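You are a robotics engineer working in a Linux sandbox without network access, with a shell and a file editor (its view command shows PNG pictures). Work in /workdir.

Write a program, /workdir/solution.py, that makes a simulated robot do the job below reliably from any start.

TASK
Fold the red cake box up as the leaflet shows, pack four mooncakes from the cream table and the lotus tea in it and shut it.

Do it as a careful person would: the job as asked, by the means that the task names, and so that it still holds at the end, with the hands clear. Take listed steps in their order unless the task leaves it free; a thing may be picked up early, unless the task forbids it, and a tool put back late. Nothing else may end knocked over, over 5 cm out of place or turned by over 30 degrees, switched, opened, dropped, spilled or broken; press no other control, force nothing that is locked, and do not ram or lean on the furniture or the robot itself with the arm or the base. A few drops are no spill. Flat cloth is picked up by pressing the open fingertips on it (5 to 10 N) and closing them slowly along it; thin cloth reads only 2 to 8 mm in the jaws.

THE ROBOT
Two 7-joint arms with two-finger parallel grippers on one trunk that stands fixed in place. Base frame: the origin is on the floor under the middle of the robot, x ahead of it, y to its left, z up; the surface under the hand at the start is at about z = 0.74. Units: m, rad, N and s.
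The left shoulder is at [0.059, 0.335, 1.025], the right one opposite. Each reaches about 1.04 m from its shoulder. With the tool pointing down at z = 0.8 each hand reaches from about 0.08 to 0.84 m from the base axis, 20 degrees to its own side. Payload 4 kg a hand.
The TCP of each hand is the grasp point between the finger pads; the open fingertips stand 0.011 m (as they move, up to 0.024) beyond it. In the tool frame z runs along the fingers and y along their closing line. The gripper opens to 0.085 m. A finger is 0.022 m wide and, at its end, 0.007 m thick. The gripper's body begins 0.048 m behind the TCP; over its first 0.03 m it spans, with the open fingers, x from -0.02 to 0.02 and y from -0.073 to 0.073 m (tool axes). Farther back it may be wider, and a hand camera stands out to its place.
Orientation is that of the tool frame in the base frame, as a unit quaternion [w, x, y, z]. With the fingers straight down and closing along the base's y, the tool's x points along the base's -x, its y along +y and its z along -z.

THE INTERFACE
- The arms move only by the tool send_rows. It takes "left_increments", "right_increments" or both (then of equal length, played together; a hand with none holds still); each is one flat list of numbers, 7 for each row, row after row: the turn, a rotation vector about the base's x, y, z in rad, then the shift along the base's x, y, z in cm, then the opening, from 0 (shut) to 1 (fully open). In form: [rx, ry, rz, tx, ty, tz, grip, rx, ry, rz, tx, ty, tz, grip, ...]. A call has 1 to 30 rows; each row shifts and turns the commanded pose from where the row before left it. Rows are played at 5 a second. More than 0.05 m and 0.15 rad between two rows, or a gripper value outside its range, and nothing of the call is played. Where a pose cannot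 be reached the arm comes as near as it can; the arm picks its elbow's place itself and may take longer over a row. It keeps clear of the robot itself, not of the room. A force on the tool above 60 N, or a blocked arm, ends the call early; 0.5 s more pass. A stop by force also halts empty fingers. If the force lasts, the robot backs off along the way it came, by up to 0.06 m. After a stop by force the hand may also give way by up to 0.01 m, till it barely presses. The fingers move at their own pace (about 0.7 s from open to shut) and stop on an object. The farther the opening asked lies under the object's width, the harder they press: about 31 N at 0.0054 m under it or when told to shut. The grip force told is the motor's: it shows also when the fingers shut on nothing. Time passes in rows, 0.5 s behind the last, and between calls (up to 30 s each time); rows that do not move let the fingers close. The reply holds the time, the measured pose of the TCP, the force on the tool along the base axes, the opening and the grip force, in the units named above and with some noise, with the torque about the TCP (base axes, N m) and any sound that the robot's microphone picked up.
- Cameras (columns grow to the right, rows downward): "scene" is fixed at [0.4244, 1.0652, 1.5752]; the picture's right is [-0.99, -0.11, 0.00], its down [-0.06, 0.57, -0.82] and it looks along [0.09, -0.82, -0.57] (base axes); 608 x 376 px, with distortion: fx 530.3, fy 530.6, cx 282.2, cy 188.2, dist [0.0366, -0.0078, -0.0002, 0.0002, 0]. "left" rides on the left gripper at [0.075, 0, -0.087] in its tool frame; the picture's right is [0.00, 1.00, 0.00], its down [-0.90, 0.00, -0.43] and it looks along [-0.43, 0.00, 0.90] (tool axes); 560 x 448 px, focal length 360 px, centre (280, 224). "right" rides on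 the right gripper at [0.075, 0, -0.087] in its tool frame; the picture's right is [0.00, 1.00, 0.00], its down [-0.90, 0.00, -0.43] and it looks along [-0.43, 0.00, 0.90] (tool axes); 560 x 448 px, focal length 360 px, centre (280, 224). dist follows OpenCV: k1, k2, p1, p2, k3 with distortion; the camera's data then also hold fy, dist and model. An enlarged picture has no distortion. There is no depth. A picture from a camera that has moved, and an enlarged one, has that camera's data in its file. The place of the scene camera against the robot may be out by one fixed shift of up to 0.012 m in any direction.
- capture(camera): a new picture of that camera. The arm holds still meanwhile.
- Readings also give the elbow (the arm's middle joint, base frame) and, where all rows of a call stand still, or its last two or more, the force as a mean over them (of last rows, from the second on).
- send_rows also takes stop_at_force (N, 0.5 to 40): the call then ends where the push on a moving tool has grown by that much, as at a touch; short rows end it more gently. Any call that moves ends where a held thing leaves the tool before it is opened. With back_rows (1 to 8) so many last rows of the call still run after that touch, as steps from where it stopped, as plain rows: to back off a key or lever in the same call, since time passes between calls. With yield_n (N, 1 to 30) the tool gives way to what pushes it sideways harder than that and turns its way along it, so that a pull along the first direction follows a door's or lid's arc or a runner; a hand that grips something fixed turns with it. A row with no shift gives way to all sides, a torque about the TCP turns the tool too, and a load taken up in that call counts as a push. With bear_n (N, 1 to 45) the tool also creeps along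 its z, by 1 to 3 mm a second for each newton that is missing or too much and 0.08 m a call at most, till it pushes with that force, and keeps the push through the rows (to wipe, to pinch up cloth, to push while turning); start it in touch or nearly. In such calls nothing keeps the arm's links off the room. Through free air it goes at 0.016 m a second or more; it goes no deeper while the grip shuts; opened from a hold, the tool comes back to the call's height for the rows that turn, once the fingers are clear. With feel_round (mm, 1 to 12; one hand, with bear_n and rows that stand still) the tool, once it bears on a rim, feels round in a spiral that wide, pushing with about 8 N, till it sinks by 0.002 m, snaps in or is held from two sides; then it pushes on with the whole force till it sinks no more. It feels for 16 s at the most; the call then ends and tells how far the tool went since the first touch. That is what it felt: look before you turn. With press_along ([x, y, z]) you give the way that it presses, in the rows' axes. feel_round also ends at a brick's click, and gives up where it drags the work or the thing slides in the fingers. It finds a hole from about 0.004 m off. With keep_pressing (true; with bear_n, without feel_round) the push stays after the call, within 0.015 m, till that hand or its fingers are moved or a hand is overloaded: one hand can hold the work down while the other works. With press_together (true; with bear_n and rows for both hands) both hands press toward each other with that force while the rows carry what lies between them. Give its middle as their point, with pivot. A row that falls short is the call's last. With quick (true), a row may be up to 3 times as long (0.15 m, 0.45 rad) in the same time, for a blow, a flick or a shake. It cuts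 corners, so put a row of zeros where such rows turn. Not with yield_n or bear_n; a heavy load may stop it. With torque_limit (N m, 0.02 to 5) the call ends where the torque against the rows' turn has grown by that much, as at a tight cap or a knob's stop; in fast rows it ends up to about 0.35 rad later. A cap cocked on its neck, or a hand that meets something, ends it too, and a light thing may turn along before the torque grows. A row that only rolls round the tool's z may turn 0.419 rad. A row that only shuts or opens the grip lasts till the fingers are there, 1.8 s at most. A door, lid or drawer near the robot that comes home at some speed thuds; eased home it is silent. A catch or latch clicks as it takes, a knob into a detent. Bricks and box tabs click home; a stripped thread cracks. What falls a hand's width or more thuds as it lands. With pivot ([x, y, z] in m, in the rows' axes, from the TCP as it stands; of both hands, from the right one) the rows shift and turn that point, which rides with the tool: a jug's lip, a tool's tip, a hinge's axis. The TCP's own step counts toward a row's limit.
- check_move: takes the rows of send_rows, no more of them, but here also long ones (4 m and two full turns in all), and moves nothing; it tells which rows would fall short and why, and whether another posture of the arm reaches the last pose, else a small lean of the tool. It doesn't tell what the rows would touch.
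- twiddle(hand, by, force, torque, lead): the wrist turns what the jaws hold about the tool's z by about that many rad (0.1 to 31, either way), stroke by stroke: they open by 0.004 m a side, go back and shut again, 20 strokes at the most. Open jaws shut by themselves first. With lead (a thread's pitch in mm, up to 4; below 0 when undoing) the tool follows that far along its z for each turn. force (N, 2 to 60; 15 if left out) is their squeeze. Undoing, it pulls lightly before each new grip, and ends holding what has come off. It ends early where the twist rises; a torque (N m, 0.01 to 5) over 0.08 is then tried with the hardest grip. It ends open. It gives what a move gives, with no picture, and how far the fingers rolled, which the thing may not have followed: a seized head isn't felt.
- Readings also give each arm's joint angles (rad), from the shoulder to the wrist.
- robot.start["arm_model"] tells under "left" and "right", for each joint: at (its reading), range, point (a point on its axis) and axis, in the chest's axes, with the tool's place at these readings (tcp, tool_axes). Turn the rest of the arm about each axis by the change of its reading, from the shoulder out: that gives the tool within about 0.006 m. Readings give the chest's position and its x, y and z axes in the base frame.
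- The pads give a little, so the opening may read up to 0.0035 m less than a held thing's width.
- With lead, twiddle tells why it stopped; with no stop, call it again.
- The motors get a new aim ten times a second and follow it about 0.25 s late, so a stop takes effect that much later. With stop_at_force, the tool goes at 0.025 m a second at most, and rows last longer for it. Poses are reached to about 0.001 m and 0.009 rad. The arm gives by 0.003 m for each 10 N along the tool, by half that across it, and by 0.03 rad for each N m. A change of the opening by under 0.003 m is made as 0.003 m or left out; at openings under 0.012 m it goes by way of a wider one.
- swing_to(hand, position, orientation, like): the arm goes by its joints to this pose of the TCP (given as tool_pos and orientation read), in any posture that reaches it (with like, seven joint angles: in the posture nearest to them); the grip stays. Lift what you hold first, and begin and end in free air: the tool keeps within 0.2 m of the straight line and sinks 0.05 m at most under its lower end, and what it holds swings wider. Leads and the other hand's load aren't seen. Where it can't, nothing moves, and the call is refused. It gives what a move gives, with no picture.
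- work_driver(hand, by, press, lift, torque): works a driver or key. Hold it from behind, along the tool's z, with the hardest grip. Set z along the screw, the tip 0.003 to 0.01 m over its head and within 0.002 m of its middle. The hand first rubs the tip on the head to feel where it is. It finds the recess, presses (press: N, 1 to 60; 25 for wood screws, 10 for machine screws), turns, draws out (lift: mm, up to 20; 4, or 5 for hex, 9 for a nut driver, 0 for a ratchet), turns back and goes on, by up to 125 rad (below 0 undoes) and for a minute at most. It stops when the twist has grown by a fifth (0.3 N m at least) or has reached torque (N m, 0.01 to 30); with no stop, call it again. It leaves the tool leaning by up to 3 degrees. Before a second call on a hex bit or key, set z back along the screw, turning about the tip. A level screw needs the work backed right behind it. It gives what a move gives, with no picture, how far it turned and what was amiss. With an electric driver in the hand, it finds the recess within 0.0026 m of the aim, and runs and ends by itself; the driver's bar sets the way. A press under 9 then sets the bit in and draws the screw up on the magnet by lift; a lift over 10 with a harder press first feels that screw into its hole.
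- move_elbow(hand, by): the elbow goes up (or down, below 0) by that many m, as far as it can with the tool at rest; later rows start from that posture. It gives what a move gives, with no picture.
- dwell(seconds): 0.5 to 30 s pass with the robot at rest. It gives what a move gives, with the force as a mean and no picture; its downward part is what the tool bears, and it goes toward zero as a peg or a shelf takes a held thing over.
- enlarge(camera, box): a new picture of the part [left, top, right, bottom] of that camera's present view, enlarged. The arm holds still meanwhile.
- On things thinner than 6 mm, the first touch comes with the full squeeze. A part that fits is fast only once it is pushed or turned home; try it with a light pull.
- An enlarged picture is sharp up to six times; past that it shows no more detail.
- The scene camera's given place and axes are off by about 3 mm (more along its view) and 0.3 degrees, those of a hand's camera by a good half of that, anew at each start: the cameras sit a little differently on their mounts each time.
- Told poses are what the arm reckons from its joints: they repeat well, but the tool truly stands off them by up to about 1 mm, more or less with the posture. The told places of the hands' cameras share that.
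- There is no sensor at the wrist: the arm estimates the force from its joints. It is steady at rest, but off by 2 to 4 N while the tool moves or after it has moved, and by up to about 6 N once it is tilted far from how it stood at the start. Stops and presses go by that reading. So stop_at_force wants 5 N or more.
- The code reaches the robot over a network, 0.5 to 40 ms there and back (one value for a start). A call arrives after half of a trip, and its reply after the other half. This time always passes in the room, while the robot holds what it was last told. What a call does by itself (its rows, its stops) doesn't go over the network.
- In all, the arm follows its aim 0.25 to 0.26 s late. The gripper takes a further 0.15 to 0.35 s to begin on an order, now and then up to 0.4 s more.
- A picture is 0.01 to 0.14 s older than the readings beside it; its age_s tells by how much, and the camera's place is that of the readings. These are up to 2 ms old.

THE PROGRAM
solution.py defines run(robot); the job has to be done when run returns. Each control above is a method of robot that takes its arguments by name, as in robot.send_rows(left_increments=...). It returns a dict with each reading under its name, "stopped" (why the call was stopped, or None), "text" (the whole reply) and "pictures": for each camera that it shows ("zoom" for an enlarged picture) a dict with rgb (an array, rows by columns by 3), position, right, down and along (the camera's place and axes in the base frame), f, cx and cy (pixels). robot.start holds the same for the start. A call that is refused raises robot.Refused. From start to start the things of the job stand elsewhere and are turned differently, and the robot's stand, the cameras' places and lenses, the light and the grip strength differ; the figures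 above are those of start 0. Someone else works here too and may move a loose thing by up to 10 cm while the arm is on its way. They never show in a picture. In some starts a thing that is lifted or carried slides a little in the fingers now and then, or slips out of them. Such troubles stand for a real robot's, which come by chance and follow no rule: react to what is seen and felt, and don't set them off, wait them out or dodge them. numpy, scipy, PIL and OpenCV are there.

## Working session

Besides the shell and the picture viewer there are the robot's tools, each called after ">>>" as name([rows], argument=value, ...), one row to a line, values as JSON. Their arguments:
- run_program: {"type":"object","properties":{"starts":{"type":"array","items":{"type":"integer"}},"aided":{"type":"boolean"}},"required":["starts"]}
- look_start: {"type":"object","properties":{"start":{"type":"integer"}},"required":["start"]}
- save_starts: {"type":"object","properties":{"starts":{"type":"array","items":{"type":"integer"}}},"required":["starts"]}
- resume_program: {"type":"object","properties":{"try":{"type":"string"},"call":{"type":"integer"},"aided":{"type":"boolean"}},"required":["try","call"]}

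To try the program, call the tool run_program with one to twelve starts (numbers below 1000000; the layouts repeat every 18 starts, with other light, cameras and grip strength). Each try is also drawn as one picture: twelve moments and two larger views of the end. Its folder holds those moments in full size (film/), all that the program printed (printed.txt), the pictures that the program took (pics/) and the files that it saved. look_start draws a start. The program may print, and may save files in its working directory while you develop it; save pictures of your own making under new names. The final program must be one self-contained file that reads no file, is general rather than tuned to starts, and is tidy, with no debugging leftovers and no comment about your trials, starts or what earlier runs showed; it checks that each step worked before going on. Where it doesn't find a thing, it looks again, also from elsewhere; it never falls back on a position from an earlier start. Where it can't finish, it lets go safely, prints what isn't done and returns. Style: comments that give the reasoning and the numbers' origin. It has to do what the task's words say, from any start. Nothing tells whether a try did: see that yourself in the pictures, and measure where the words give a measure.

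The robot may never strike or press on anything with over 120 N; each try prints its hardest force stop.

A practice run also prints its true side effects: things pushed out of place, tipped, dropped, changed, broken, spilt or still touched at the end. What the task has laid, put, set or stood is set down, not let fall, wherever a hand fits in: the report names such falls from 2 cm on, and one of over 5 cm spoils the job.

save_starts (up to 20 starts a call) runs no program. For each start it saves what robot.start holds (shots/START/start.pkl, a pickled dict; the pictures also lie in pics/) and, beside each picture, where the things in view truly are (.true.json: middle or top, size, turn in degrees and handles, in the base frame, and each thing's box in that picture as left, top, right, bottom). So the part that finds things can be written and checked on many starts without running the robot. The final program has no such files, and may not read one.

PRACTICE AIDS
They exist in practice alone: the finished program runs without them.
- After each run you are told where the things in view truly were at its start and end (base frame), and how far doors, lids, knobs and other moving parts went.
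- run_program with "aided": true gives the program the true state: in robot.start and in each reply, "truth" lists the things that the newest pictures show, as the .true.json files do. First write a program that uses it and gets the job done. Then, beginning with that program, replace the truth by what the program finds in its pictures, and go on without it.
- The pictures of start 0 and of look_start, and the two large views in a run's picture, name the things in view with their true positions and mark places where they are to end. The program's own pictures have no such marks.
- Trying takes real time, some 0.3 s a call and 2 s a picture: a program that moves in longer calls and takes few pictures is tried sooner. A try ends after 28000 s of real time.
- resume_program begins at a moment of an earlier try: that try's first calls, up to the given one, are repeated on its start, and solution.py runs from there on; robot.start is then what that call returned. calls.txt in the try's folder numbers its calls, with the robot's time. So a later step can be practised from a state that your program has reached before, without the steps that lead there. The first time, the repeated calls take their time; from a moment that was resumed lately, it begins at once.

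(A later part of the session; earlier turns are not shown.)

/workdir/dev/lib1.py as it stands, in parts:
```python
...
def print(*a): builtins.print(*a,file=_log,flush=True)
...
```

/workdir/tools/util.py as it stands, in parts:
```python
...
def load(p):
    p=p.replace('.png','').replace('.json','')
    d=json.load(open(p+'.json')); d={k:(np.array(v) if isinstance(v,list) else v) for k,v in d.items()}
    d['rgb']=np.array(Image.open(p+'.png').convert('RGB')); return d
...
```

```bash
cd /workdir; cat dev/lib1.py; cat dev/crease.py
```

```text
import numpy as np, builtins, re
from collections import namedtuple
from scipy.spatial.transform import Rotation as Rot
_log=open('log.txt','w')
def print(*a): builtins.print(*a,file=_log,flush=True)
np.set_printoptions(precision=1,suppress=True,linewidth=200)
HANDS=('left','right')
def sin(d): return np.sin(np.radians(d))
def cos(d): return np.cos(np.radians(d))
def turn(axis,d): return Rot.from_rotvec(np.radians(d)*np.array(axis,float)).as_matrix()
def rx(d): return turn([1,0,0],d)
def ry(d): return turn([0,1,0],d)
def rz(d): return turn([0,0,1],d)
def vec(*a): return np.array(a,float)
DOWN=np.diag([-1.,1,-1]); EZ=vec(0,0,1)
def mat(q): return Rot.from_quat([q[1],q[2],q[3],q[0]]).as_matrix()
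def reach(gap): return 11+np.sqrt(57.5**2-(37-(85-gap)/2)**2)-44
def tool(yaw,lean): return turn([-lean[1],lean[0],0],1)@rz(yaw)@DOWN
def untool(R,near):
    up=-R[:,2]; s=np.hypot(up[0],up[1]); lean=up[:2]/max(s,1e-9)*np.degrees(np.arctan2(s,up[2]))
    M=tool(0,lean)@DOWN; M=M.T@R@DOWN; yaw=np.degrees(np.arctan2(M[1,0],M[0,0]))
    return near+(yaw-near+180)%360-180,lean
def pose(p,yaw=0,lean=(0,0),gap=0,at=(0,0,0)):
    """7-vector: tip centre, yaw, lean x, lean y, gap; `at` is the tool point that is put at p"""
    return np.r_[np.array(p,float)-tool(yaw,lean)@np.array(at,float),yaw,lean[0],lean[1],gap]
def poseR(p,R,near,gap=0,at=(0,0,0)):
    yaw,lean=untool(R,near); return pose(p,yaw,lean,gap,at)
MID={'left':125,'right':-125}
class Bot:
    def __init__(s,robot):
        s.r=robot; s.last=robot.start; s.cmd={}; s.frame([0,0,0],0); s.heard=[]
        for h in HANDS: s.sync(h,MID[h],max(0,s.last[h+'_finger_gap']*1000))
    def sync(s,h,near=None,gap=None):
        near=s.cmd[h][3] if near is None else near; gap=s.cmd[h][6] if gap is None else min(85,gap)
        R=mat(s.last[h+'_orientation']); s.cmd[h]=poseR(np.array(s.last[h+'_tool_pos'])*1000+R[:,2]*reach(gap),R,near,gap)
    def frame(s,o,yaw): s.o=np.array(o,float); s.B=rz(yaw); s.yaw=yaw
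    def world(s,P): return np.r_[s.o+s.B@P[:3],P[3]+s.yaw,s.B[:2,:2]@P[4:6],P[6]]
    def local(s,P): return np.r_[s.B.T@(P[:3]-s.o),P[3]-s.yaw,s.B[:2,:2].T@P[4:6],P[6]]
    def now(s,h): return s.local(s.cmd[h])
    def truth(s,cam='scene',show=True):
        T={}
        for c in cam.split():
            for t in s.r.capture(camera=c)['truth']: T[t['name'].replace('red cake box ','')]=t
        if show:
            b=T.get('red cake box')
            print('  T %.1f'%s.last['clock'],' '.join('%s=%.1f'%(''.join(w[0] for w in k.split()),t['now']) for k,t in sorted(T.items()) if 'now' in t and abs(t['now'])>.5), b and '| %s %.0f %d'%(s.B.T@(np.array(b['centre'])*1000-s.o),b['yaw']%360-180-s.yaw,b['tilt']))
        return T
    def tip(s,h,at=(0,0,0)):
        R=mat(s.last[h+'_orientation']); p=np.array(s.last[h+'_tool_pos'])*1000+R[:,2]*reach(s.last[h+'_finger_gap']*1000)+R@np.array(at,float)
        return s.B.T@(p-s.o)
    def force(s,h): return s.B.T@np.array(s.last[h+'_force'])
    def say(s,t='',hs=HANDS):
        print('%-9s t=%.1f'%(t,s.last['clock']),*['%s %s F%s g%.1f/%.0f'%(h[0],s.tip(h),s.force(h),s.last[h+'_finger_gap']*1000,s.last[h+'_finger_force']) for h in ([hs] if isinstance(hs,str) else hs)])
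    def note(s):
        x=[l for l in s.last['text'].split('\n') if l.strip() and not l.startswith(('left_','right_','chest','clock')) and 'joints allow' not in l and 'stops so far' not in l]
        if x or s.last['stopped']: print('   !! t=%.1f'%s.last['clock'],x or s.last['stopped'])
    @staticmethod
    def tcp(P):
        R=tool(P[3],P[4:6]); return P[:3]-R[:,2]*reach(P[6]),R
    def go(s,left=None,right=None,step=35,deg=7.5,carry=False,**kw):
        W={h:[s.cmd[h]]+[s.world(P) for P in w] for h,w in(('left',left),('right',right)) if w is not None}
        def rows_of(W):
            n=max(len(w) for w in W.values())
            for w in W.values(): w+=[w[-1]]*(n-len(w))
            rows={h:[] for h in W}
            for k in range(1,n):
                m=1
                for w in W.values():
                    d=w[k]-w[k-1]; a=np.hypot(d[4],d[5]); m=max(m,np.linalg.norm(d[:3])/step,(abs(d[3])+a)/deg)
                m=int(np.ceil(m-1e-6))
                for h,w in W.items(): rows[h]+=[w[k-1]+(w[k]-w[k-1])*j/m for j in range(1,m+1)]
            return rows
        rows=rows_of(W)
        while True:
            n=len(next(iter(rows.values())))
            if n==0: return True
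            size=int(np.ceil(n/np.ceil(n/30))); args={}
            for h,w in rows.items():
                flat=[]; p0,R0=s.tcp(s.cmd[h])
                for P in w[:size]:
                    p,R=s.tcp(P); flat+=[*Rot.from_matrix(R@R0.T).as_rotvec(),*(p-p0)/10,min(1,max(0,P[6]/85))]; p0,R0=p,R
                args[h+'_increments']=[float(v) for v in flat]; s.cmd[h]=P
            s.last=s.r.send_rows(**args,**kw); s.note(); why=s.last['stopped']
            if why and 'held thing left' in why and not carry:
                k=int(re.search(r'row (\d+)',why)[1])
                for h in HANDS:
                    if h not in rows: rows[h]=[s.cmd[h]]*n
                    s.sync(h,rows[h][k-1][3],rows[h][k-1][6])
                rows=rows_of({h:[s.cmd[h]]+w[k-1:] for h,w in rows.items()})
            elif why or 'out of reach' in s.last['text']:
                for h in W: s.sync(h)
                if not carry: raise RuntimeError('stopped')
                return False
            else: rows={h:w[size:] for h,w in rows.items()}
    def over(s,left=None,right=None,z=110):
        """up, across, and down to the poses"""
        W={}
        for h,P in(('left',left),('right',right)):
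            if P is None: continue
            A=s.now(h); A[2]=max(A[2],z); C=P.copy(); C[2]=max(C[2],z); W[h]=[A,C,P]
        s.go(**W)
        for h,w in W.items():
            e=np.linalg.norm(s.tip(h)-w[-1][:3])
            if e>3: print('   off by %.1f'%e,h); s.sync(h); s.go(**{h:[w[-1]]})
    def dwell(s,t): s.last=s.r.dwell(seconds=t); s.note()
def reframe(b,T=None,cam='scene',show=True):
    T=T or b.truth(cam,show=show); c=np.array(T['red cake box']['centre'])*1000; c[2]=740
    b.frame(c,T['red cake box']['yaw']%360-180); return T
def up(P,z): P=P.copy(); P[2]+=z; return P
def shift(P,*d): P=P.copy(); P[:len(d)]+=d; return P
OTHER={'left':'right','right':'left'}
class Crease:
    """poses in the plane across a crease: u outward from the hinge, z up, a = lean outward"""
    def __init__(s,hinge,u,yaw): s.H=vec(*hinge,0); s.u=vec(*u,0); s.yaw=yaw
    def at(s,u,z,a,g,side=0,back=0):
        # point given is `side` along the closing line (outward) and `back` up the finger from the tip centre
        c=vec(cos(a),-sin(a)); f=vec(sin(a),cos(a)); p=vec(u,z)-side*c-back*f
        return pose(s.H+s.u*p[0]+EZ*p[1],s.yaw,s.u[:2]*a,g)
def tips(b,h,C,t):
    g=b.last[h+'_finger_gap']*1000; out=[]
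    for k in(-1,1):
        p=b.tip(h,(0,k*(g/2+3.5),-3.5))-C.H; out.append((p@C.u,p[2]-3.5))
    out.sort(); F=b.force(h); tq=b.B.T@np.array(b.last[h+'_wrist_torque'])
    print('%-8s in(%.1f %.1f) out(%.1f %.1f) g%.1f/%.0f Fu%.1f Fz%.1f tq%.2f'%(t,out[0][0]+3.5,out[0][1],out[1][0]-3.5,out[1][1],g,b.last[h+'_finger_force'],F@C.u,F[2],tq@np.cross(C.u,EZ)))
```

```bash
cd /workdir; cat dev/p1.py dev/p2.py
```

```text
OUT={'left':270,'right':-270}; SY={'left':1,'right':-1}
def pin(b,h,x,y,gap=50,N=28,lean=22):
    ln=(0,SY[h]*lean); R=tool(OUT[h],ln)
    low=(np.sign(-R[2,0])*11,0,0)
    P=pose([x,y,3],OUT[h],ln,gap,low)
    b.over(**{h:up(P,8)},z=75); f0=b.force(h)
    b.go(**{h:[P,up(P,-9)]},step=4)
    Q=up(P,-9)
    for k in range(3):
        e=vec(0,0,N)-(b.force(h)-f0)
        if np.abs(e).max()<3: break
        Q[:3]-=np.clip(e*vec(.4,.4,.65),-10,10); b.go(**{h:[Q.copy()]},step=5)
    b.say('pin %s'%(Q-P)[:3],h); return P
def unpin(b,h,P,z=70):
    b.go(**{h:[up(P,2),up(P,z)]})
def catch(b,h,C,L,g=34,a=8,H=7,z0=0):
    """outer pad on the table, pushed against the card's edge; returns the overdrive (u,z)"""
    def P(u,z): return C.at(u,z,a,g,g/2)
    b.over(**{h:P(L+7,8+z0)},z=60); f0=b.force(h)
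    b.go(**{h:[P(L+7,-2.5),P(L+6,-2.5),P(L-5,-2.5)]},step=4); u,z=L-5,-2.5
    for k in range(3):
        F=b.force(h)-f0; Fu,Fz=F@C.u,F[2]; tips(b,h,C,' %.0f %.0f'%(u-L,z))
        if Fu-.4*Fz>H-2: break
        u-=3; z-=np.clip((4-Fz)*.5,-2,2)
        b.go(**{h:[P(u,z)]},step=3)
    return L-u,z
def break_side(b,sx,top=40,g=34,a=8):
    h='left'
    hold=pin(b,'right',sx*124,-30,gap=0,N=24,lean=20)
    C=Crease((sx*106.5,15),(-sx,0),OUT[h]); L=260 if sx>0 else 258
    d,z=catch(b,h,C,L)
    def P(r,th,z=0): return C.at(r*cos(th),r*sin(th)+z,a,g,g/2)
    b.go(**{h:[P(L-d,th,np.interp(th,[0,3],[z,1])) for th in (1,2,4,7,10,*np.linspace(13,top,8))]},step=14); tips(b,h,C,'top'); b.truth('scene')
    b.dwell(2)
    b.go(**{h:[P(L-d,th,1) for th in np.linspace(top-4,25,4)]},step=18)
    b.go(right=[up(hold,z) for z in (-6,1,4,8,12,20,70)],left=[P(L-d,22),P(L-d,18),P(L-d,13),P(L-3,8),P(L,4),P(L+10,3),P(L+10,3,50)],step=14)
def side(b,h,sx,th0,y=20,top=142,L=47,g=34,a=8,hold=8):
    C=Crease((sx*106.5,y),(sx,0),OUT[h])
    def P(r,th,z=0,a=a): return C.at(r*cos(th)+1.5*sin(th),r*sin(th)+1.5-1.5*cos(th)+z,a,g,g/2)
    b.over(**{h:P(L+7,0,20)},z=60)
    b.go(**{h:[P(L+7,0,2),P(L-9,0,2)]},step=5); tips(b,h,C,'edge')
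    b.go(**{h:[P(np.interp(th,[0,20,45],[L-9,L-13,L-15]),th,2) for th in range(5,46,5)]+[P(L-13,th,0,a*min(1,(top-th)/60)) for th in np.linspace(50,top,18)]},step=6)
    cmd=top; sg=np.sign(tool(C.yaw,(0,0))[:,1]@C.u)
    for k in range(4):
        p=b.tip(h,(0,sg*(b.last[h+'_finger_gap']*500+3.5),-3.5))-C.H-EZ*1.5; r=np.hypot(p@C.u,p[2])
        th=np.degrees(np.arctan2(p[2],p@C.u)+np.arcsin(5/r)); tips(b,h,C,'%.0f>%.0f'%(cmd,th)); b.truth(h)
        if th>top-1.5: break
        cmd+=min(10,(top-th)*1.5+2); b.go(**{h:[P(L-13,cmd,0,0)]},step=3)
    b.dwell(hold); b.truth(h)
    b.go(**{h:[P(L-11,th,0,0) for th in (135,120,105,90,80)]+[P(L-8,72,0,0),P(L-8,72,40,0)]},step=15)
def ear(b,h,sx,sy,top=158,th=88,a0=-12):
    z=22
    hinge=vec(sx*(106.5+cos(th)*25),sy*83,z)
    def P(a,r=40):
        d=vec(-sx*sin(a),sy*cos(a),0); n=vec(sx*cos(a),sy*sin(a),0)   # along the ear, and its outer normal
        return pose(hinge+d*r+n*(abs(n[0])*13+abs(n[1])*11+1.5),OUT[h],(0,0))
    b.over(**{h:P(a0-20)},z=70)
    b.go(**{h:[P(a) for a in np.linspace(a0-3,top,18)]},step=10); b.say('ear'); b.truth(h)
    b.dwell(5)
    b.go(**{h:[P(a) for a in (top-15,top-30,top-45,top-60)]+[up(P(top-60),55)]},step=15)
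def break_front(b,top=41,th=82):
    hold=pin(b,'left',-35,86.5+16,gap=0,N=24,lean=20)
    R0=rx(33)@ry(-(90-th))@tool(-270,(0,0)); p0=vec(-106.5-24*cos(th),-50,1.5+24*sin(th)); H=vec(0,86.5,1.5)
    def G(psi,g=0,back=0):
        Q=rx(-psi); R=Q@R0; return poseR(H+Q@(p0-H)-R[:,2]*back,R,-270,g)
    b.over(right=G(0,30,30),z=70); b.go(right=[G(0,30),G(0,0),G(0,0),G(0,0)],step=15); b.say('grip','right')
    b.go(right=[G(p) for p in np.linspace(0,top,12)[1:]],step=14); b.say('tilt'); b.truth('scene right')
    b.dwell(3)
    b.go(right=[G(p) for p in np.linspace(top,22,5)[1:]],step=14)
    b.go(left=[up(hold,z) for z in (0,6,40)],step=10)
    b.go(right=[G(p) for p in (17,11,5,0,0)],left=[up(hold,z) for z in (50,70)],step=14)
    b.go(right=[G(0,30),G(0,30),G(0,30,70)]); b.truth('scene left')
def shut_at(C,p,n,a):
    """shut gripper, leaning a, touching the plane through p with normal n (toward the gripper)"""
    c=vec(cos(a),-sin(a)); f=vec(sin(a),cos(a)); m=vec(n@c,n@f)
    pts=[vec(s*3.5,3.5)-3.5*m for s in(-1,1)]+[vec(s*13,8) for s in(-1,1)]
    q=min(pts,key=lambda q:q@m)
    return C.at(p[0],p[1],a,0,q[0],q[1])
def front_up(b,th0,h='left',L=100):
    C=Crease((0,86.5),(0,1),180); a=25
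    def W(th,r,out=0,a=a):
        n=vec(sin(th),-cos(th)); return shut_at(C,vec(r*cos(th),1.5+r*sin(th))+n*(1.5+out),n,a)
    deep=min(20,(L*sin(th0)-6)/cos(a))
    def E(th,out=0): return C.at((L-3)*cos(th)+out,1.5+(L-3)*sin(th),a,0,-13,deep)
    b.over(**{h:up(E(th0,18),15)},z=60)
    b.go(**{h:[E(th0,14),E(th0)]+[E(th) for th in np.linspace(th0,65,9)[1:]]+[W(th,88,-2) for th in (72,80,88,95)]},step=10); tips(b,h,C,'up'); b.truth('scene left')
    def R(ph,r=34,over=5):
        c=vec(-6.8*sin(min(ph,90)),49.6+6.8*cos(min(ph,90))); d=vec(-sin(ph),cos(ph)); n=vec(cos(ph),sin(ph))
        return shut_at(C,c+d*r+n*(1.5-over)-vec(2,0),n,np.interp(ph,[0,90],[a,20]))
    b.go(**{h:[R(ph) for ph in (15,30,45,60,75,82)]},step=6); tips(b,h,C,'bent'); b.truth('scene left')
    b.dwell(5)
    b.go(**{h:[R(ph) for ph in (70,50)]+[shift(R(50),0,25,8),shift(R(50),0,55,15),shift(R(50),0,85,15)]},step=14); b.truth('scene left')
def roll(b,h='left',r=37):
    C=Crease((0,86.5),(0,1),180)
    d=lambda t:vec(cos(t),sin(t)); n=lambda t:vec(sin(t),-cos(t))
    def Q(A,S,over=3,g=None):
        p=vec(0,1.5)+48.1*d(A)+6.8*d(A+min(S-12,90))+r*d(A+S)+5*n(A+S)
        q=vec(0,1.5)+min(35,p[1]-1.5)*d(A)+5*n(A)
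        a=np.degrees(np.arctan2(p[1]-q[1],q[0]-p[0])); w=np.linalg.norm(p-q)-7
        if a>55: a,w=55,48
        m=(p+vec(cos(a),-sin(a))*(w+7)/2)-over*vec(sin(a),cos(a))
        return C.at(m[0],m[1],a,w if g is None else g,0,3.5)
    b.go(**{h:[Q(35,40)]}); b.go(**{h:[Q(35,40)]*3}); tips(b,h,C,'ready')
    for ws in (((50,45),(70,48),(84,52),(85,60),(86,70),(87,80),(88,90)),((89,100),(90,110),(90,120),(90,130),(90,140),(90,150))):
        b.go(**{h:[Q(*w) for w in ws]},step=5,deg=4); tips(b,h,C,'%d %d'%ws[-1]); b.truth('scene left')
    b.go(right=[up(b.now('right'),-11)],step=5); b.say('pin')
    for k in range(9):
        P=C.at(-8+4*k,10,0,0)
        b.go(**{h:[P]*3}); tips(b,h,C,'push%d'%k); b.say('','right'); T=b.truth('scene left')
        if T['inner wall']['now']+T['wall top']['now']>176 and T['wall top']['now']>84: break
    P=C.at(-3,14,0,30)
    b.go(**{h:[P,P,P,up(P,70)]}); b.truth('scene left')
```

```bash
cd /workdir; cat dev/p3.py; cat tools/log.sh tools/util.py; cat dev/survey.py
```

```text
def seat(b,h='left'):
    P=pose([0,82,52],180); b.over(**{h:up(P,6)},z=70)
    for d in (6,12,18,24):
        b.go(**{h:[up(P,-d)]},step=3); b.say('seat%d'%d,h); b.truth('scene left')
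    b.go(**{h:[up(P,10)]}); b.truth('scene left')
def hold_front(b,h='left'):
    P=pose([0,83.2,8],180,gap=30); b.over(**{h:P},z=62); P[6]=0; b.go(**{h:[P,P,P]}); b.say('hold',h); return P
def let_go(b,h,P):
    P=P.copy(); P[6]=30; b.go(**{h:[P,P,P,up(P,65)]})
def bite(b,h,C,L,H):
    def P(u,z): return pose(C.H+C.u*(u+11)+EZ*z,C.yaw)
    b.over(**{h:P(L+7,8)},z=65); f0=b.force(h); u,z=L-.3*H,-2.5
    b.go(**{h:[P(L+7,z),P(L+6,z),P(u,z)]},step=4)
    for k in range(4):
        F=b.force(h)-f0; p=b.tip(h)-C.H; print('  bite %.1f %.1f corner(%.1f %.1f) Fu%.1f Fz%.1f'%(L-u,z,p@C.u-11,p[2],F@C.u,F[2]))
        e=H-(F@C.u-.4*max(0,F[2]))
        if e<2: break
        u-=min(5,.6*e); z-=np.clip((3-F[2])*.4,-2,2); b.go(**{h:[P(u,z)]},step=3)
    return L-u,z
def fold(b,h,C,L,H=15,top=165,r=29,hold=8):
    def P(u,z): return pose(C.H+C.u*(u+11)+EZ*z,C.yaw)
    od,z=bite(b,h,C,L,H); b.say('',OTHER[h])
    def say(t):
        F=b.force(h); p=b.tip(h)-C.H; print('%-8s corner(%.1f %.1f) Fu%.1f Fz%.1f'%(t,p@C.u-11,p[2],F@C.u,F[2]))
    b.go(**{h:[P(L-od,z+5),P(L-od-1,z+10),P(L-od-2,z+15)]},step=5); say('lift'); b.truth('scene '+h)
    b.go(**{h:[P(L-od-6,17),P(L-od-12,21),P(5,25),P(-2,28)]},step=5); say('up'); b.truth('scene '+h)
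    def A(th,o): return P(r*cos(th)+(1.5-o)*sin(th),1.5+r*sin(th)-(1.5-o)*cos(th))
    b.go(**{h:[A(th,5) for th in np.linspace(100,top,8)]},step=6); say('over'); b.truth('scene '+h)
    b.dwell(hold)
    b.go(**{h:[A(th,0) for th in np.linspace(top-15,top*.59-15,5)]+[up(A(top*.59-15,0),40)]},step=15); b.truth('scene '+h)
def lid_at(D,E,s,out=0):
    """corner of a vertical finger on the lid's outer face (u outward from the back crease, z)"""
    t=D+E; return vec(48*cos(D),1.5+48*sin(D))+s*vec(cos(t),sin(t))+(1.5+out)*vec(sin(t),-cos(t))
def raise_lid(b,h='right',top=78):
    H=vec(0,-86.5,1.5); p0=vec(-100,-184.5,15.5)
    def G(t,g=0,back=0):
        ln=(0,-30+t*55/86); return pose(H+rx(-t)@(p0-H),-90,ln,g,(0,0,back))
    b.over(right=G(0,32,38),z=70); b.go(right=[G(0,32),G(0,0),G(0,0),G(0,0)],step=15); b.say('grip','right')
    for ts in ((10,20,30,40,50,60),(70,top)):
        b.go(right=[G(t) for t in ts],step=10); b.say('t%d'%ts[-1],'right'); b.truth('scene left right')
    b.dwell(6)
    b.go(right=[G(t) for t in (70,60,50,45)],step=12); b.go(right=[G(45,32),G(45,32),G(45,32,45)]); b.truth('scene left right')
def shut(b):
    C=Crease((0,-86.5),(0,-1),-180); K=Crease((0,86.5),(0,1),180)
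    d=lambda t:vec(cos(t),sin(t)); n=lambda t:vec(sin(t),-cos(t))
    def Q(D,t,out=0,press=2,g=70):
        q=vec(0,1.5)+41*d(D)+5*n(D); e=vec(0,1.5)+48*d(D)+(5-press)*n(t)
        w=(e-q)@d(t); p=e+d(t)*(-w+np.sqrt(w*w-(e-q)@(e-q)+(g+7)**2))
        a=np.degrees(np.arctan2(p[1]-q[1],q[0]-p[0])); m=(p+q)/2
        return C.at(m[0]+out,m[1],a,g,0,3.5)
    def G(u,z): return K.at(u,z,65,0,0,1)
    b.go(left=[pose([0,160,90],270),up(G(40,42),30)]); b.go(left=[G(12,42),G(3,42)])
    def U(s,D,t,a,out=0,g=70):
        p=vec(0,1.5)+48*d(D)+s*d(t)+(5+out)*n(t); return C.at(p[0],p[1],a,g,-(g+7)/2,3.5)
    A=U(150,27,27,68); b.go(right=[shift(A,0,-70,110),shift(A,0,-60,0),A])
    b.go(right=[U(140,36,48,68),U(125,42,68,70),U(100,48,92,70)],step=14)
    b.go(right=[Q(*w) for w in ((45,115),(65,116),(80,118,-3),(90,120,-5),(90,135,-5),(90,150,-4),(90,160,-3))],step=8,deg=4); b.truth('scene left right')
    def total():
        g=b.last['right_finger_gap']*1000
        p=max((b.tip('right',(0,k*(g/2+3.5),-3.5))-C.H for k in(-1,1)),key=lambda p:p[1]); v=vec(p@C.u,p[2]-49.5)
        return np.degrees(np.arctan2(v[1],v[0])+np.arcsin(5/np.linalg.norm(v)))
    def lower(t,c,left=None):
        for k in range(3):
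            b.go(right=[Q(90,c,-3)],left=left if k==0 else None,step=4); e=t-total(); print('lower',t,c,total()); tips(b,'right',C,'')
            if e<1: break
            c+=e
        b.truth('scene left right'); return c
    c=lower(162,163)
    b.go(left=[G(25,42),G(25,80)]); b.truth('scene left right')
    b.go(left=[G(0,80),G(-21,80)],step=6); tips(b,'left',K,'flap'); b.truth('scene left right')
    c=lower(170,c+9,[G(-16,65)]); tips(b,'left',K,'flap')
    b.go(left=[G(0,65),G(30,70)],step=8); b.truth('scene left right')
    for t in (175,180,182): c=lower(t,c+5)
    b.dwell(6)
    for t in (180,176,170,160): b.go(right=[Q(90,t,3)],step=5); b.truth('scene left right')
    b.go(right=[shift(Q(90,160,3),0,-40,120)],step=20); b.truth('scene left right')
    b.dwell(20); b.truth('scene left right')
def carry(b,h,name,p,yaw,ask,w,to,yaw2,via=(),ln=(0,0)):
    for k in range(3):
        P=pose([p[0],p[1],5 if ln[0]==0 else 8],yaw,ln,gap=w+22); b.over(**{h:P},z=70); Q=P.copy(); Q[6]=ask; b.go(**{h:[Q,Q,Q]}); 
        R=[]
        for j in range(5): b.dwell(.5); R.append((b.last[h+'_finger_gap']*1000,b.last[h+'_finger_force']))
        print('ask',ask,np.array(R).T.tolist())
        E=pose([to[0],to[1],P[2]+3],yaw2,ln,gap=ask)
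        ok=b.go(**{h:[up(Q,58)]+[pose([*v,63],yaw2,(-12,0),gap=ask) for v in via]+[up(E,55)]},carry=True,step=25); b.say('carry',h)
        if ok: break
        N=b.now(h); N[6]=w+22; N[2]=70; b.go(**{h:[N,up(N,40)]}); b.dwell(1)
        c=[b.B.T@(np.array(t['centre'])*1000-b.o) for t in b.r.capture(camera=h)['truth']+b.r.capture(camera='scene')['truth'] if t['name']==name]
        p=min(c,key=lambda c:np.hypot(*(c-N[:3])[:2])); print('slip',p)
    else: raise RuntimeError
    b.go(**{h:[up(E,8),up(E,3),up(E,0)]},carry=True,step=15); b.say('down',h)
    E=E.copy(); E[6]=w+6; b.go(**{h:[E,E,up(E,62)]})
    print([np.round(b.B.T@(np.array(t['centre'])*1000-b.o)).tolist() for t in b.r.capture(camera=h)['truth'] if t['name']==name])
#!/bin/bash
# usage: log.sh [width] [keys to hide, e.g. 'lfe|rfe']
d=$(ls -d /workdir/runs/* | tail -1); date +%T; echo $d; sed -E "s/ (${2:-zzz})=[-0-9.]*//g" $d/log.txt | cut -c1-${1:-170}; tail -5 $d/printed.txt 2>/dev/null
import json, numpy as np, cv2, glob
from PIL import Image
def load(p):
    p=p.replace('.png','').replace('.json','')
    d=json.load(open(p+'.json')); d={k:(np.array(v) if isinstance(v,list) else v) for k,v in d.items()}
    d['rgb']=np.array(Image.open(p+'.png').convert('RGB')); return d
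def project(c,P):
    P=np.asarray(P,float)-c['position']
    z=P@c['along']; x=P@c['right']/z; y=P@c['down']/z
    if 'dist' in c:
        k1,k2,p1,p2,k3=c['dist']; r2=x*x+y*y; g=1+k1*r2+k2*r2**2+k3*r2**3
        x,y=x*g+2*p1*x*y+p2*(r2+2*x*x),y*g+p1*(r2+2*y*y)+2*p2*x*y
    return np.stack([c['cx']+c['f']*x,c['cy']+c.get('fy',c['f'])*y],-1)
def Rz(a): return np.array([[np.cos(a),-np.sin(a),0],[np.sin(a),np.cos(a),0],[0,0,1]])
def ortho(c,o,yaw,xr,yr,res,z=0.7425):
    xs=np.arange(xr[1],xr[0],-res); ys=np.arange(yr[1],yr[0],-res)
    X,Y=np.meshgrid(xs,ys,indexing='ij')
    P=np.stack([X,Y,0*X],-1)@Rz(yaw).T+[o[0],o[1],z]
    uv=(project(c,P)-0.5).astype(np.float32)
    im=cv2.remap(c['rgb'],uv[...,0],uv[...,1],cv2.INTER_CUBIC)
    h,w=c['rgb'].shape[:2]
    ok=(uv[...,0]>1)&(uv[...,0]<w-2)&(uv[...,1]>1)&(uv[...,1]<h-2)
    return im,ok,uv
import json
def run(robot):
    b=Bot(robot); b.frame([0,0,740],0)
    T={t['name']:t for t in robot.start['truth']}
    def snap(*hs):
        for h in hs: b.r.capture(camera=h)
    b.go(left=[pose([420,250,380],0,gap=85)],right=[pose([420,-250,380],0,gap=85)]); snap(*HANDS)
    b.go(left=[pose([620,230,380],0,(-20,0),gap=85)],right=[pose([620,-230,380],0,(-20,0),gap=85)]); snap(*HANDS)
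    c=np.array(T['red cake box']['centre'])*1000
    b.go(left=[pose([500,c[1]+130,260],0,gap=85)],right=[pose([500,c[1]-230,260],0,gap=85)]); snap(*HANDS)
    b.go(left=[pose([500,c[1]+130,260],180,gap=85)],right=[pose([500,c[1]-230,260],-180,gap=85)]); snap(*HANDS)
```

```bash
cd /workdir; for f in s2 s3 s4 s5 s6 s7 s8 s9; do echo "# $f"; cat dev/$f.py; done; cat dev/kin.py; python3 - <<'E'
import pickle
d=pickle.load(open('/workdir/shots/0/start.pkl','rb'))
print(d.keys()); print(d['text'][:200] if 'text' in d else '')
print({k:(v if k!='rgb' else v.shape) for k,v in d['pictures']['left'].items()})
E
```

```text
# s2
class Crease:
    """poses in the plane across a crease: u outward from the hinge, z up, a = lean outward"""
    def __init__(s,hinge,u,yaw): s.H=vec(*hinge,0); s.u=vec(*u,0); s.yaw=yaw
    def at(s,u,z,a,g,side=0,back=0):
        # point given is `side` along the closing line (outward) and `back` up the finger from the tip centre
        c=vec(cos(a),-sin(a)); f=vec(sin(a),cos(a)); p=vec(u,z)-side*c-back*f
        return pose(s.H+s.u*p[0]+EZ*p[1],s.yaw,s.u[:2]*a,g)
def pinch_lift(b,h,C,L=47,top=60,N=22,pre=5,slide=8):
    ui=L+4-85-3.5
    def P(ui,a,g,dz): return C.at(ui,6.5+dz,a,g,-(g/2+3.5),3.5)
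    b.over(**{h:P(ui,2.5,85,10)},z=70); f0=b.force(h)
    b.go(**{h:[P(ui,2.5,85,1),P(ui,2.5,85,-7)]},step=4); b.say('down',h)
    dz=-7-np.clip((N-(b.force(h)-f0)[2])*.35,-3,5)
    b.go(**{h:[P(ui,2.5,85,dz)]}); b.say('down2 %.1f'%dz,h)
    b.go(**{h:[P(ui,2.5,g,dz) for g in (81,81,77.5,77.5,74,74)]+[P(ui,2.5,74,dz+.01)]}); b.say('squeeze',h)
    for ths in ((3,6,10,15,20),np.arange(25,top+1,5)):
        W=[]
        for th in ths:
            E=vec(L*cos(th)-1.5*sin(th),1.5+L*sin(th)+1.5*cos(th)); u=ui+slide*th/top; d=E-vec(u,6.5)
            W.append(P(u,-np.degrees(np.arctan2(d[1],d[0])),np.hypot(*d)-3.5-pre,dz))
        b.go(**{h:W},deg=3); b.say('th%d'%th,h); b.truth()
    b.dwell(1.5)
    A=b.now(h); a=-np.hypot(*A[4:6])
    b.go(**{h:[P(u,a,A[6],0),P(u,a*.6,85,4),P(u,0,85,50)]}); b.say('off',h)
def grip_fold(b,h,C,th0,L=47,top=130,lean=25,hold=6):
    E=vec(L*cos(th0),1.5+L*sin(th0)); g=36; deep=20
    def A(g,side,back): return C.at(E[0],E[1],lean,g,side,back)
    b.over(**{h:A(g,g/2-8,-8)},z=70)
    b.go(**{h:[A(g,g/2-8,deep-6)]},step=10); b.say('astride',h)
    def G(th,r,g=0): return C.at(r*cos(th),1.5+r*sin(th),90-th,g)
    r=L-deep-2
    b.go(**{h:[A(g,g/2-8,deep-6)+(G(90-lean,r)-A(g,g/2-8,deep-6))*k/6 for k in range(1,7)]}); b.say('shut',h); b.truth()
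    b.go(**{h:[G(th,r-1) for th in np.arange(90-lean,top+1,5)]}); b.say('top',h); b.truth()
    b.dwell(hold)
    b.go(**{h:[G(th,r) for th in np.arange(top,76,-7)]+[G(77,r,30),G(77,r+.1,30),G(77,r+50,30)]}); b.say('off',h)
def run(robot):
    b=Bot(robot); reframe(b)
    b.go(right=[pose([-100,-380,200],-125,gap=85)])
    for sx in (1,-1):
        C=Crease((sx*106.5,0),(sx,0),90)
        pinch_lift(b,'left',C); T=reframe(b,cam='scene left')
        grip_fold(b,'left',C,T[('left' if sx>0 else 'right')+' side']['now']); reframe(b,cam='scene left')
# s3
def run(robot):
    b=Bot(robot); reframe(b)
    break_side(b,1); reframe(b,cam='scene left')
    break_side(b,-1); reframe(b,cam='scene left')
    P=pin(b,'right',0,-35,gap=40,lean=18,N=30)
    side(b,'left',1,13); reframe(b,cam='scene left')
    side(b,'left',-1,13); reframe(b,cam='scene left')
    ear(b,'left',-1,1); reframe(b,cam='scene left')
    ear(b,'left',1,1); unpin(b,'right',P); reframe(b,cam='scene left')
    break_front(b); reframe(b,cam='scene left')
# s4
def shut_at(C,p,n,a):
    """shut gripper, leaning a, touching the plane through p with normal n (toward the gripper)"""
    c=vec(cos(a),-sin(a)); f=vec(sin(a),cos(a)); m=vec(n@c,n@f)
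    pts=[vec(s*3.5,3.5)-3.5*m for s in(-1,1)]+[vec(s*13,8) for s in(-1,1)]
    q=min(pts,key=lambda q:q@m)
    return C.at(p[0],p[1],a,0,q[0],q[1])
def front_up(b,th0,h='left',L=100,top=112):
    C=Crease((0,86.5),(0,1),180); a=25
    def W(th,r,out=0,a=a):
        n=vec(sin(th),-cos(th)); return shut_at(C,vec(r*cos(th),1.5+r*sin(th))+n*(1.5+out),n,a)
    deep=min(20,(L*sin(th0)-6)/cos(a))
    def E(th,out=0): return C.at((L-3)*cos(th)+out,1.5+(L-3)*sin(th),a,0,-13,deep)
    b.over(**{h:up(E(th0,18),15)},z=60)
    b.go(**{h:[E(th0,14),E(th0)]+[E(th) for th in np.linspace(th0,65,9)[1:]]+[W(th,88,-2) for th in (72,80,88,95)]},step=10); tips(b,h,C,'up'); b.truth('scene left')
    def R(ph,r=34,over=5):
        c=vec(-6.8*sin(min(ph,90)),49.6+6.8*cos(min(ph,90))); d=vec(-sin(ph),cos(ph)); n=vec(cos(ph),sin(ph))
        return shut_at(C,c+d*r+n*(1.5-over)-vec(2,0),n,np.interp(ph,[0,90],[a,15]))
    for phs in ((15,30,45),(60,75,90),(100,top)):
        b.go(**{h:[R(ph) for ph in phs]},step=6); tips(b,h,C,'ph%d'%phs[-1]); b.truth('scene left')
    b.dwell(6)
    b.go(**{h:[R(ph) for ph in (90,70,50)]+[shift(R(50),0,25,8),shift(R(50),0,55,15),shift(R(50),0,75,45)]},step=14); b.truth('scene left')
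def run(robot):
    b=Bot(robot); b.sync('left',270,0); b.sync('right',-270,40); reframe(b,cam='scene left')
    break_front(b); reframe(b,cam='scene left')
    pin(b,'right',0,-55,gap=40,lean=22,N=30); T=reframe(b,cam='scene left')
    front_up(b,T['front wall']['now'])
# s5
def run(robot):
    b=Bot(robot); reframe(b)
    break_side(b,1); reframe(b,cam='scene left')
    break_side(b,-1); reframe(b,cam='scene left')
    P=pin(b,'right',0,-35,gap=40,lean=18,N=30)
    side(b,'left',1,13,top=143,hold=24); reframe(b,cam='scene left')
    side(b,'left',-1,13,top=149,hold=8); T=reframe(b,cam='scene left')
    ear(b,'left',-1,1,a0=-22); reframe(b,cam='scene left')
    ear(b,'left',1,1,a0=-15); unpin(b,'right',P); T=reframe(b,cam='scene left')
    break_front(b,th=T['right side']['now']); reframe(b,cam='scene left')
    P=pin(b,'right',0,-55,gap=40,lean=22,N=30); T=reframe(b,cam='scene left')
    front_up(b,T['front wall']['now']); roll(b)
    unpin(b,'right',P); b.truth('scene left right')
# s6
def run(robot):
    b=Bot(robot); b.sync('left',270,0); b.sync('right',-270,40); T=reframe(b,cam='scene left')
    front_up(b,T['front wall']['now']); roll(b)
    P=b.now('right'); b.go(right=[up(P,33),up(P,100)]); b.truth('scene left right')
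# s7
def run(robot):
    b=Bot(robot); b.sync('left',180,30); b.sync('right',-270,40); T=reframe(b,cam='scene left')
    b.go(right=[pose([0,-150,120],-270)])
    seat(b); reframe(b,cam='scene left'); P=hold_front(b)
    ear(b,'right',-1,-1,a0=-37); reframe(b,cam='scene right')
    ear(b,'right',1,-1,a0=-13); reframe(b,cam='scene right')
    let_go(b,'left',P); b.over(right=pose([165,-225,70],-180),z=70)
    P=pin(b,'left',-30,-200,gap=60,lean=22,N=38); reframe(b,cam='scene right')
    fold(b,'right',Crease((102,-220),(1,0),-180),40.5,od=14)
    unpin(b,'left',P); b.go(right=[pose([0,-330,100],-90),pose([-165,-225,70],0)])
    P=pin(b,'left',30,-200,gap=60,lean=22,N=38); reframe(b,cam='scene right')
    fold(b,'right',Crease((-102,-220),(-1,0),0),40.5,od=19)
    unpin(b,'left',P); b.truth('scene left right')
# s8
def run(robot):
    b=Bot(robot); b.sync('left',270,60); b.sync('right',0,0); T=reframe(b,cam='scene left')
    b.go(right=[up(b.now('right'),30),pose([-100,-340,100],-130),pose([0,-350,80],-270)])
    P=pin(b,'left',0,-200,gap=60,lean=25,N=40); reframe(b,cam='scene right')
    fold(b,'right',Crease((0,-297.5),(0,-1),-270),40,H=17,top=116)
    unpin(b,'left',P); reframe(b,cam='scene left right')
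    P=pin(b,'left',45,20,gap=40,lean=20,N=27); reframe(b,cam='scene right')
    raise_lid(b); unpin(b,'left',P); reframe(b,cam='scene left right')
    shut(b)
# s9
def run(robot):
    b=Bot(robot); b.sync('left',270,58); b.sync('right',-180,70); T=reframe(b,cam='scene left right')
    L=lambda x,y:b.B.T@(vec(x,y,740)-b.o)
    p=L(724,-328); print(p)
    for z in (70,40,20,5):
        b.go(right=[pose([p[0],p[1],z],-180,gap=74)]); b.say('z%d'%z,'right'); print([np.round(b.B.T@(np.array(t['centre'])*1000-b.o)).tolist() for t in b.r.capture(camera='right')['truth'] if t['name']=='mooncake'])
    b.r.capture(camera='scene')
    b.go(right=[pose([p[0],p[1],70],-180,gap=74)])
    c=[b.B.T@(np.array(t['centre'])*1000-b.o) for t in b.r.capture(camera='right')['truth'] if t['name']=='mooncake']; p=min(c,key=lambda c:np.linalg.norm(c-p))
    b.go(right=[pose([p[0]-60,p[1],190],-180,gap=74),pose([p[0]-60,p[1],190],0,gap=74),pose([p[0],p[1],190],0,gap=74)])
    carry(b,'right','mooncake',p,0,45,52,(60,-33),-180,[(150,-300),(150,-33)])
    b.go(right=[pose([0,-38,190],-180,gap=70),pose([170,-480,190],-152,gap=70)])
    carry(b,'right','lotus tea',L(767,-446),-152-b.yaw,37.5,40,(0,2),-180,[(150,-350),(150,-2)])
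    b.go(right=[pose([0,0,190],-180,gap=70),pose([0,-300,200],-180,gap=70)]); reframe(b,cam='scene right left')
    shut(b)
class Arm:
    def __init__(s,start,h):
        m=start['arm_model'][h]; s.q0=np.array(m['at']); s.lim=np.array(m['range']); A=np.array(start['chest axes']).T
        c=np.array(start['chest position'])
        s.pt=(np.array(m['point'])@A.T+c)*1000; s.ax=np.array(m['axis'])@A.T; s.ax/=np.linalg.norm(s.ax,axis=1)[:,None]
        s.p=(A@np.array(m['tcp'])+c)*1000; s.R=A@np.array(m['tool_axes']).T
    def fk(s,q):
        R=np.eye(3); t=np.zeros(3); P=[]; W=[]
        Rs=Rot.from_rotvec(s.ax*(q-s.q0)[:,None]).as_matrix()
        for i in range(7):
            P.append(R@s.pt[i]+t); W.append(R@s.ax[i])
            t=t+R@(s.pt[i]-Rs[i]@s.pt[i]); R=R@Rs[i]
        return R@s.p+t,R@s.R,np.array(P),np.array(W)
    def ik(s,p,R,q,n=60,margin=.05):
        q=np.array(q,float)
        for _ in range(n):
            p1,R1,P,W=s.fk(q)
            e=np.r_[(p-p1)/300,Rot.from_matrix(R@R1.T).as_rotvec()]
            if np.linalg.norm(e)<1e-3: return q
            J=np.r_[np.cross(W,p1-P).T/300,W.T]
            free=np.ones(7)
            for _ in range(2):
                Jf=J*free; d=Jf.T@np.linalg.solve(Jf@Jf.T+2e-3*np.eye(6),e)
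                hit=((q<=s.lim[:,0]+margin)&(d<0))|((q>=s.lim[:,1]-margin)&(d>0))
                if not hit.any(): break
                free[hit]=0
            q=np.clip(q+d*min(1,.4/np.abs(d).max()),s.lim[:,0]+margin,s.lim[:,1]-margin)
        return None
dict_keys(['stopped', 'text', 'clock', 'left_tool_pos', 'left_orientation', 'left_force', 'left_wrist_torque', 'left_finger_gap', 'left_finger_force', 'left_joint angles', 'left_elbow', 'right_tool_pos', 'right_orientation', 'right_force', 'right_wrist_torque', 'right_finger_gap', 'right_finger_force', 'right_joint angles', 'right_elbow', 'chest position', 'chest axes', 'pictures', 'arm_model'])
clock: 0.0
left_tool_pos: [0.5026, 0.2069, 1.0198]
left_orientation: [0.0, 0.0, 1.0, 0.0]
left_force: [0.0, 0.0, 0.0]
left_wrist_torque: [0.0, 0.0, 0.0]
left_finger_gap: 0.0852
left_finger_force: 0.1

{'position': array([0.426 , 0.2062, 1.1074]), 'right': array([-5.0e-04,  1.0e+00, -1.1e-03]), 'down': array([9.026e-01, 9.000e-04, 4.304e-01]), 'along': array([ 4.304e-01, -8.000e-04, -9.026e-01]), 'f': 360.4, 'cx': 280.0, 'cy': 224.0, 'age_s': 0.017, 'rgb': (448, 560, 3)}
```

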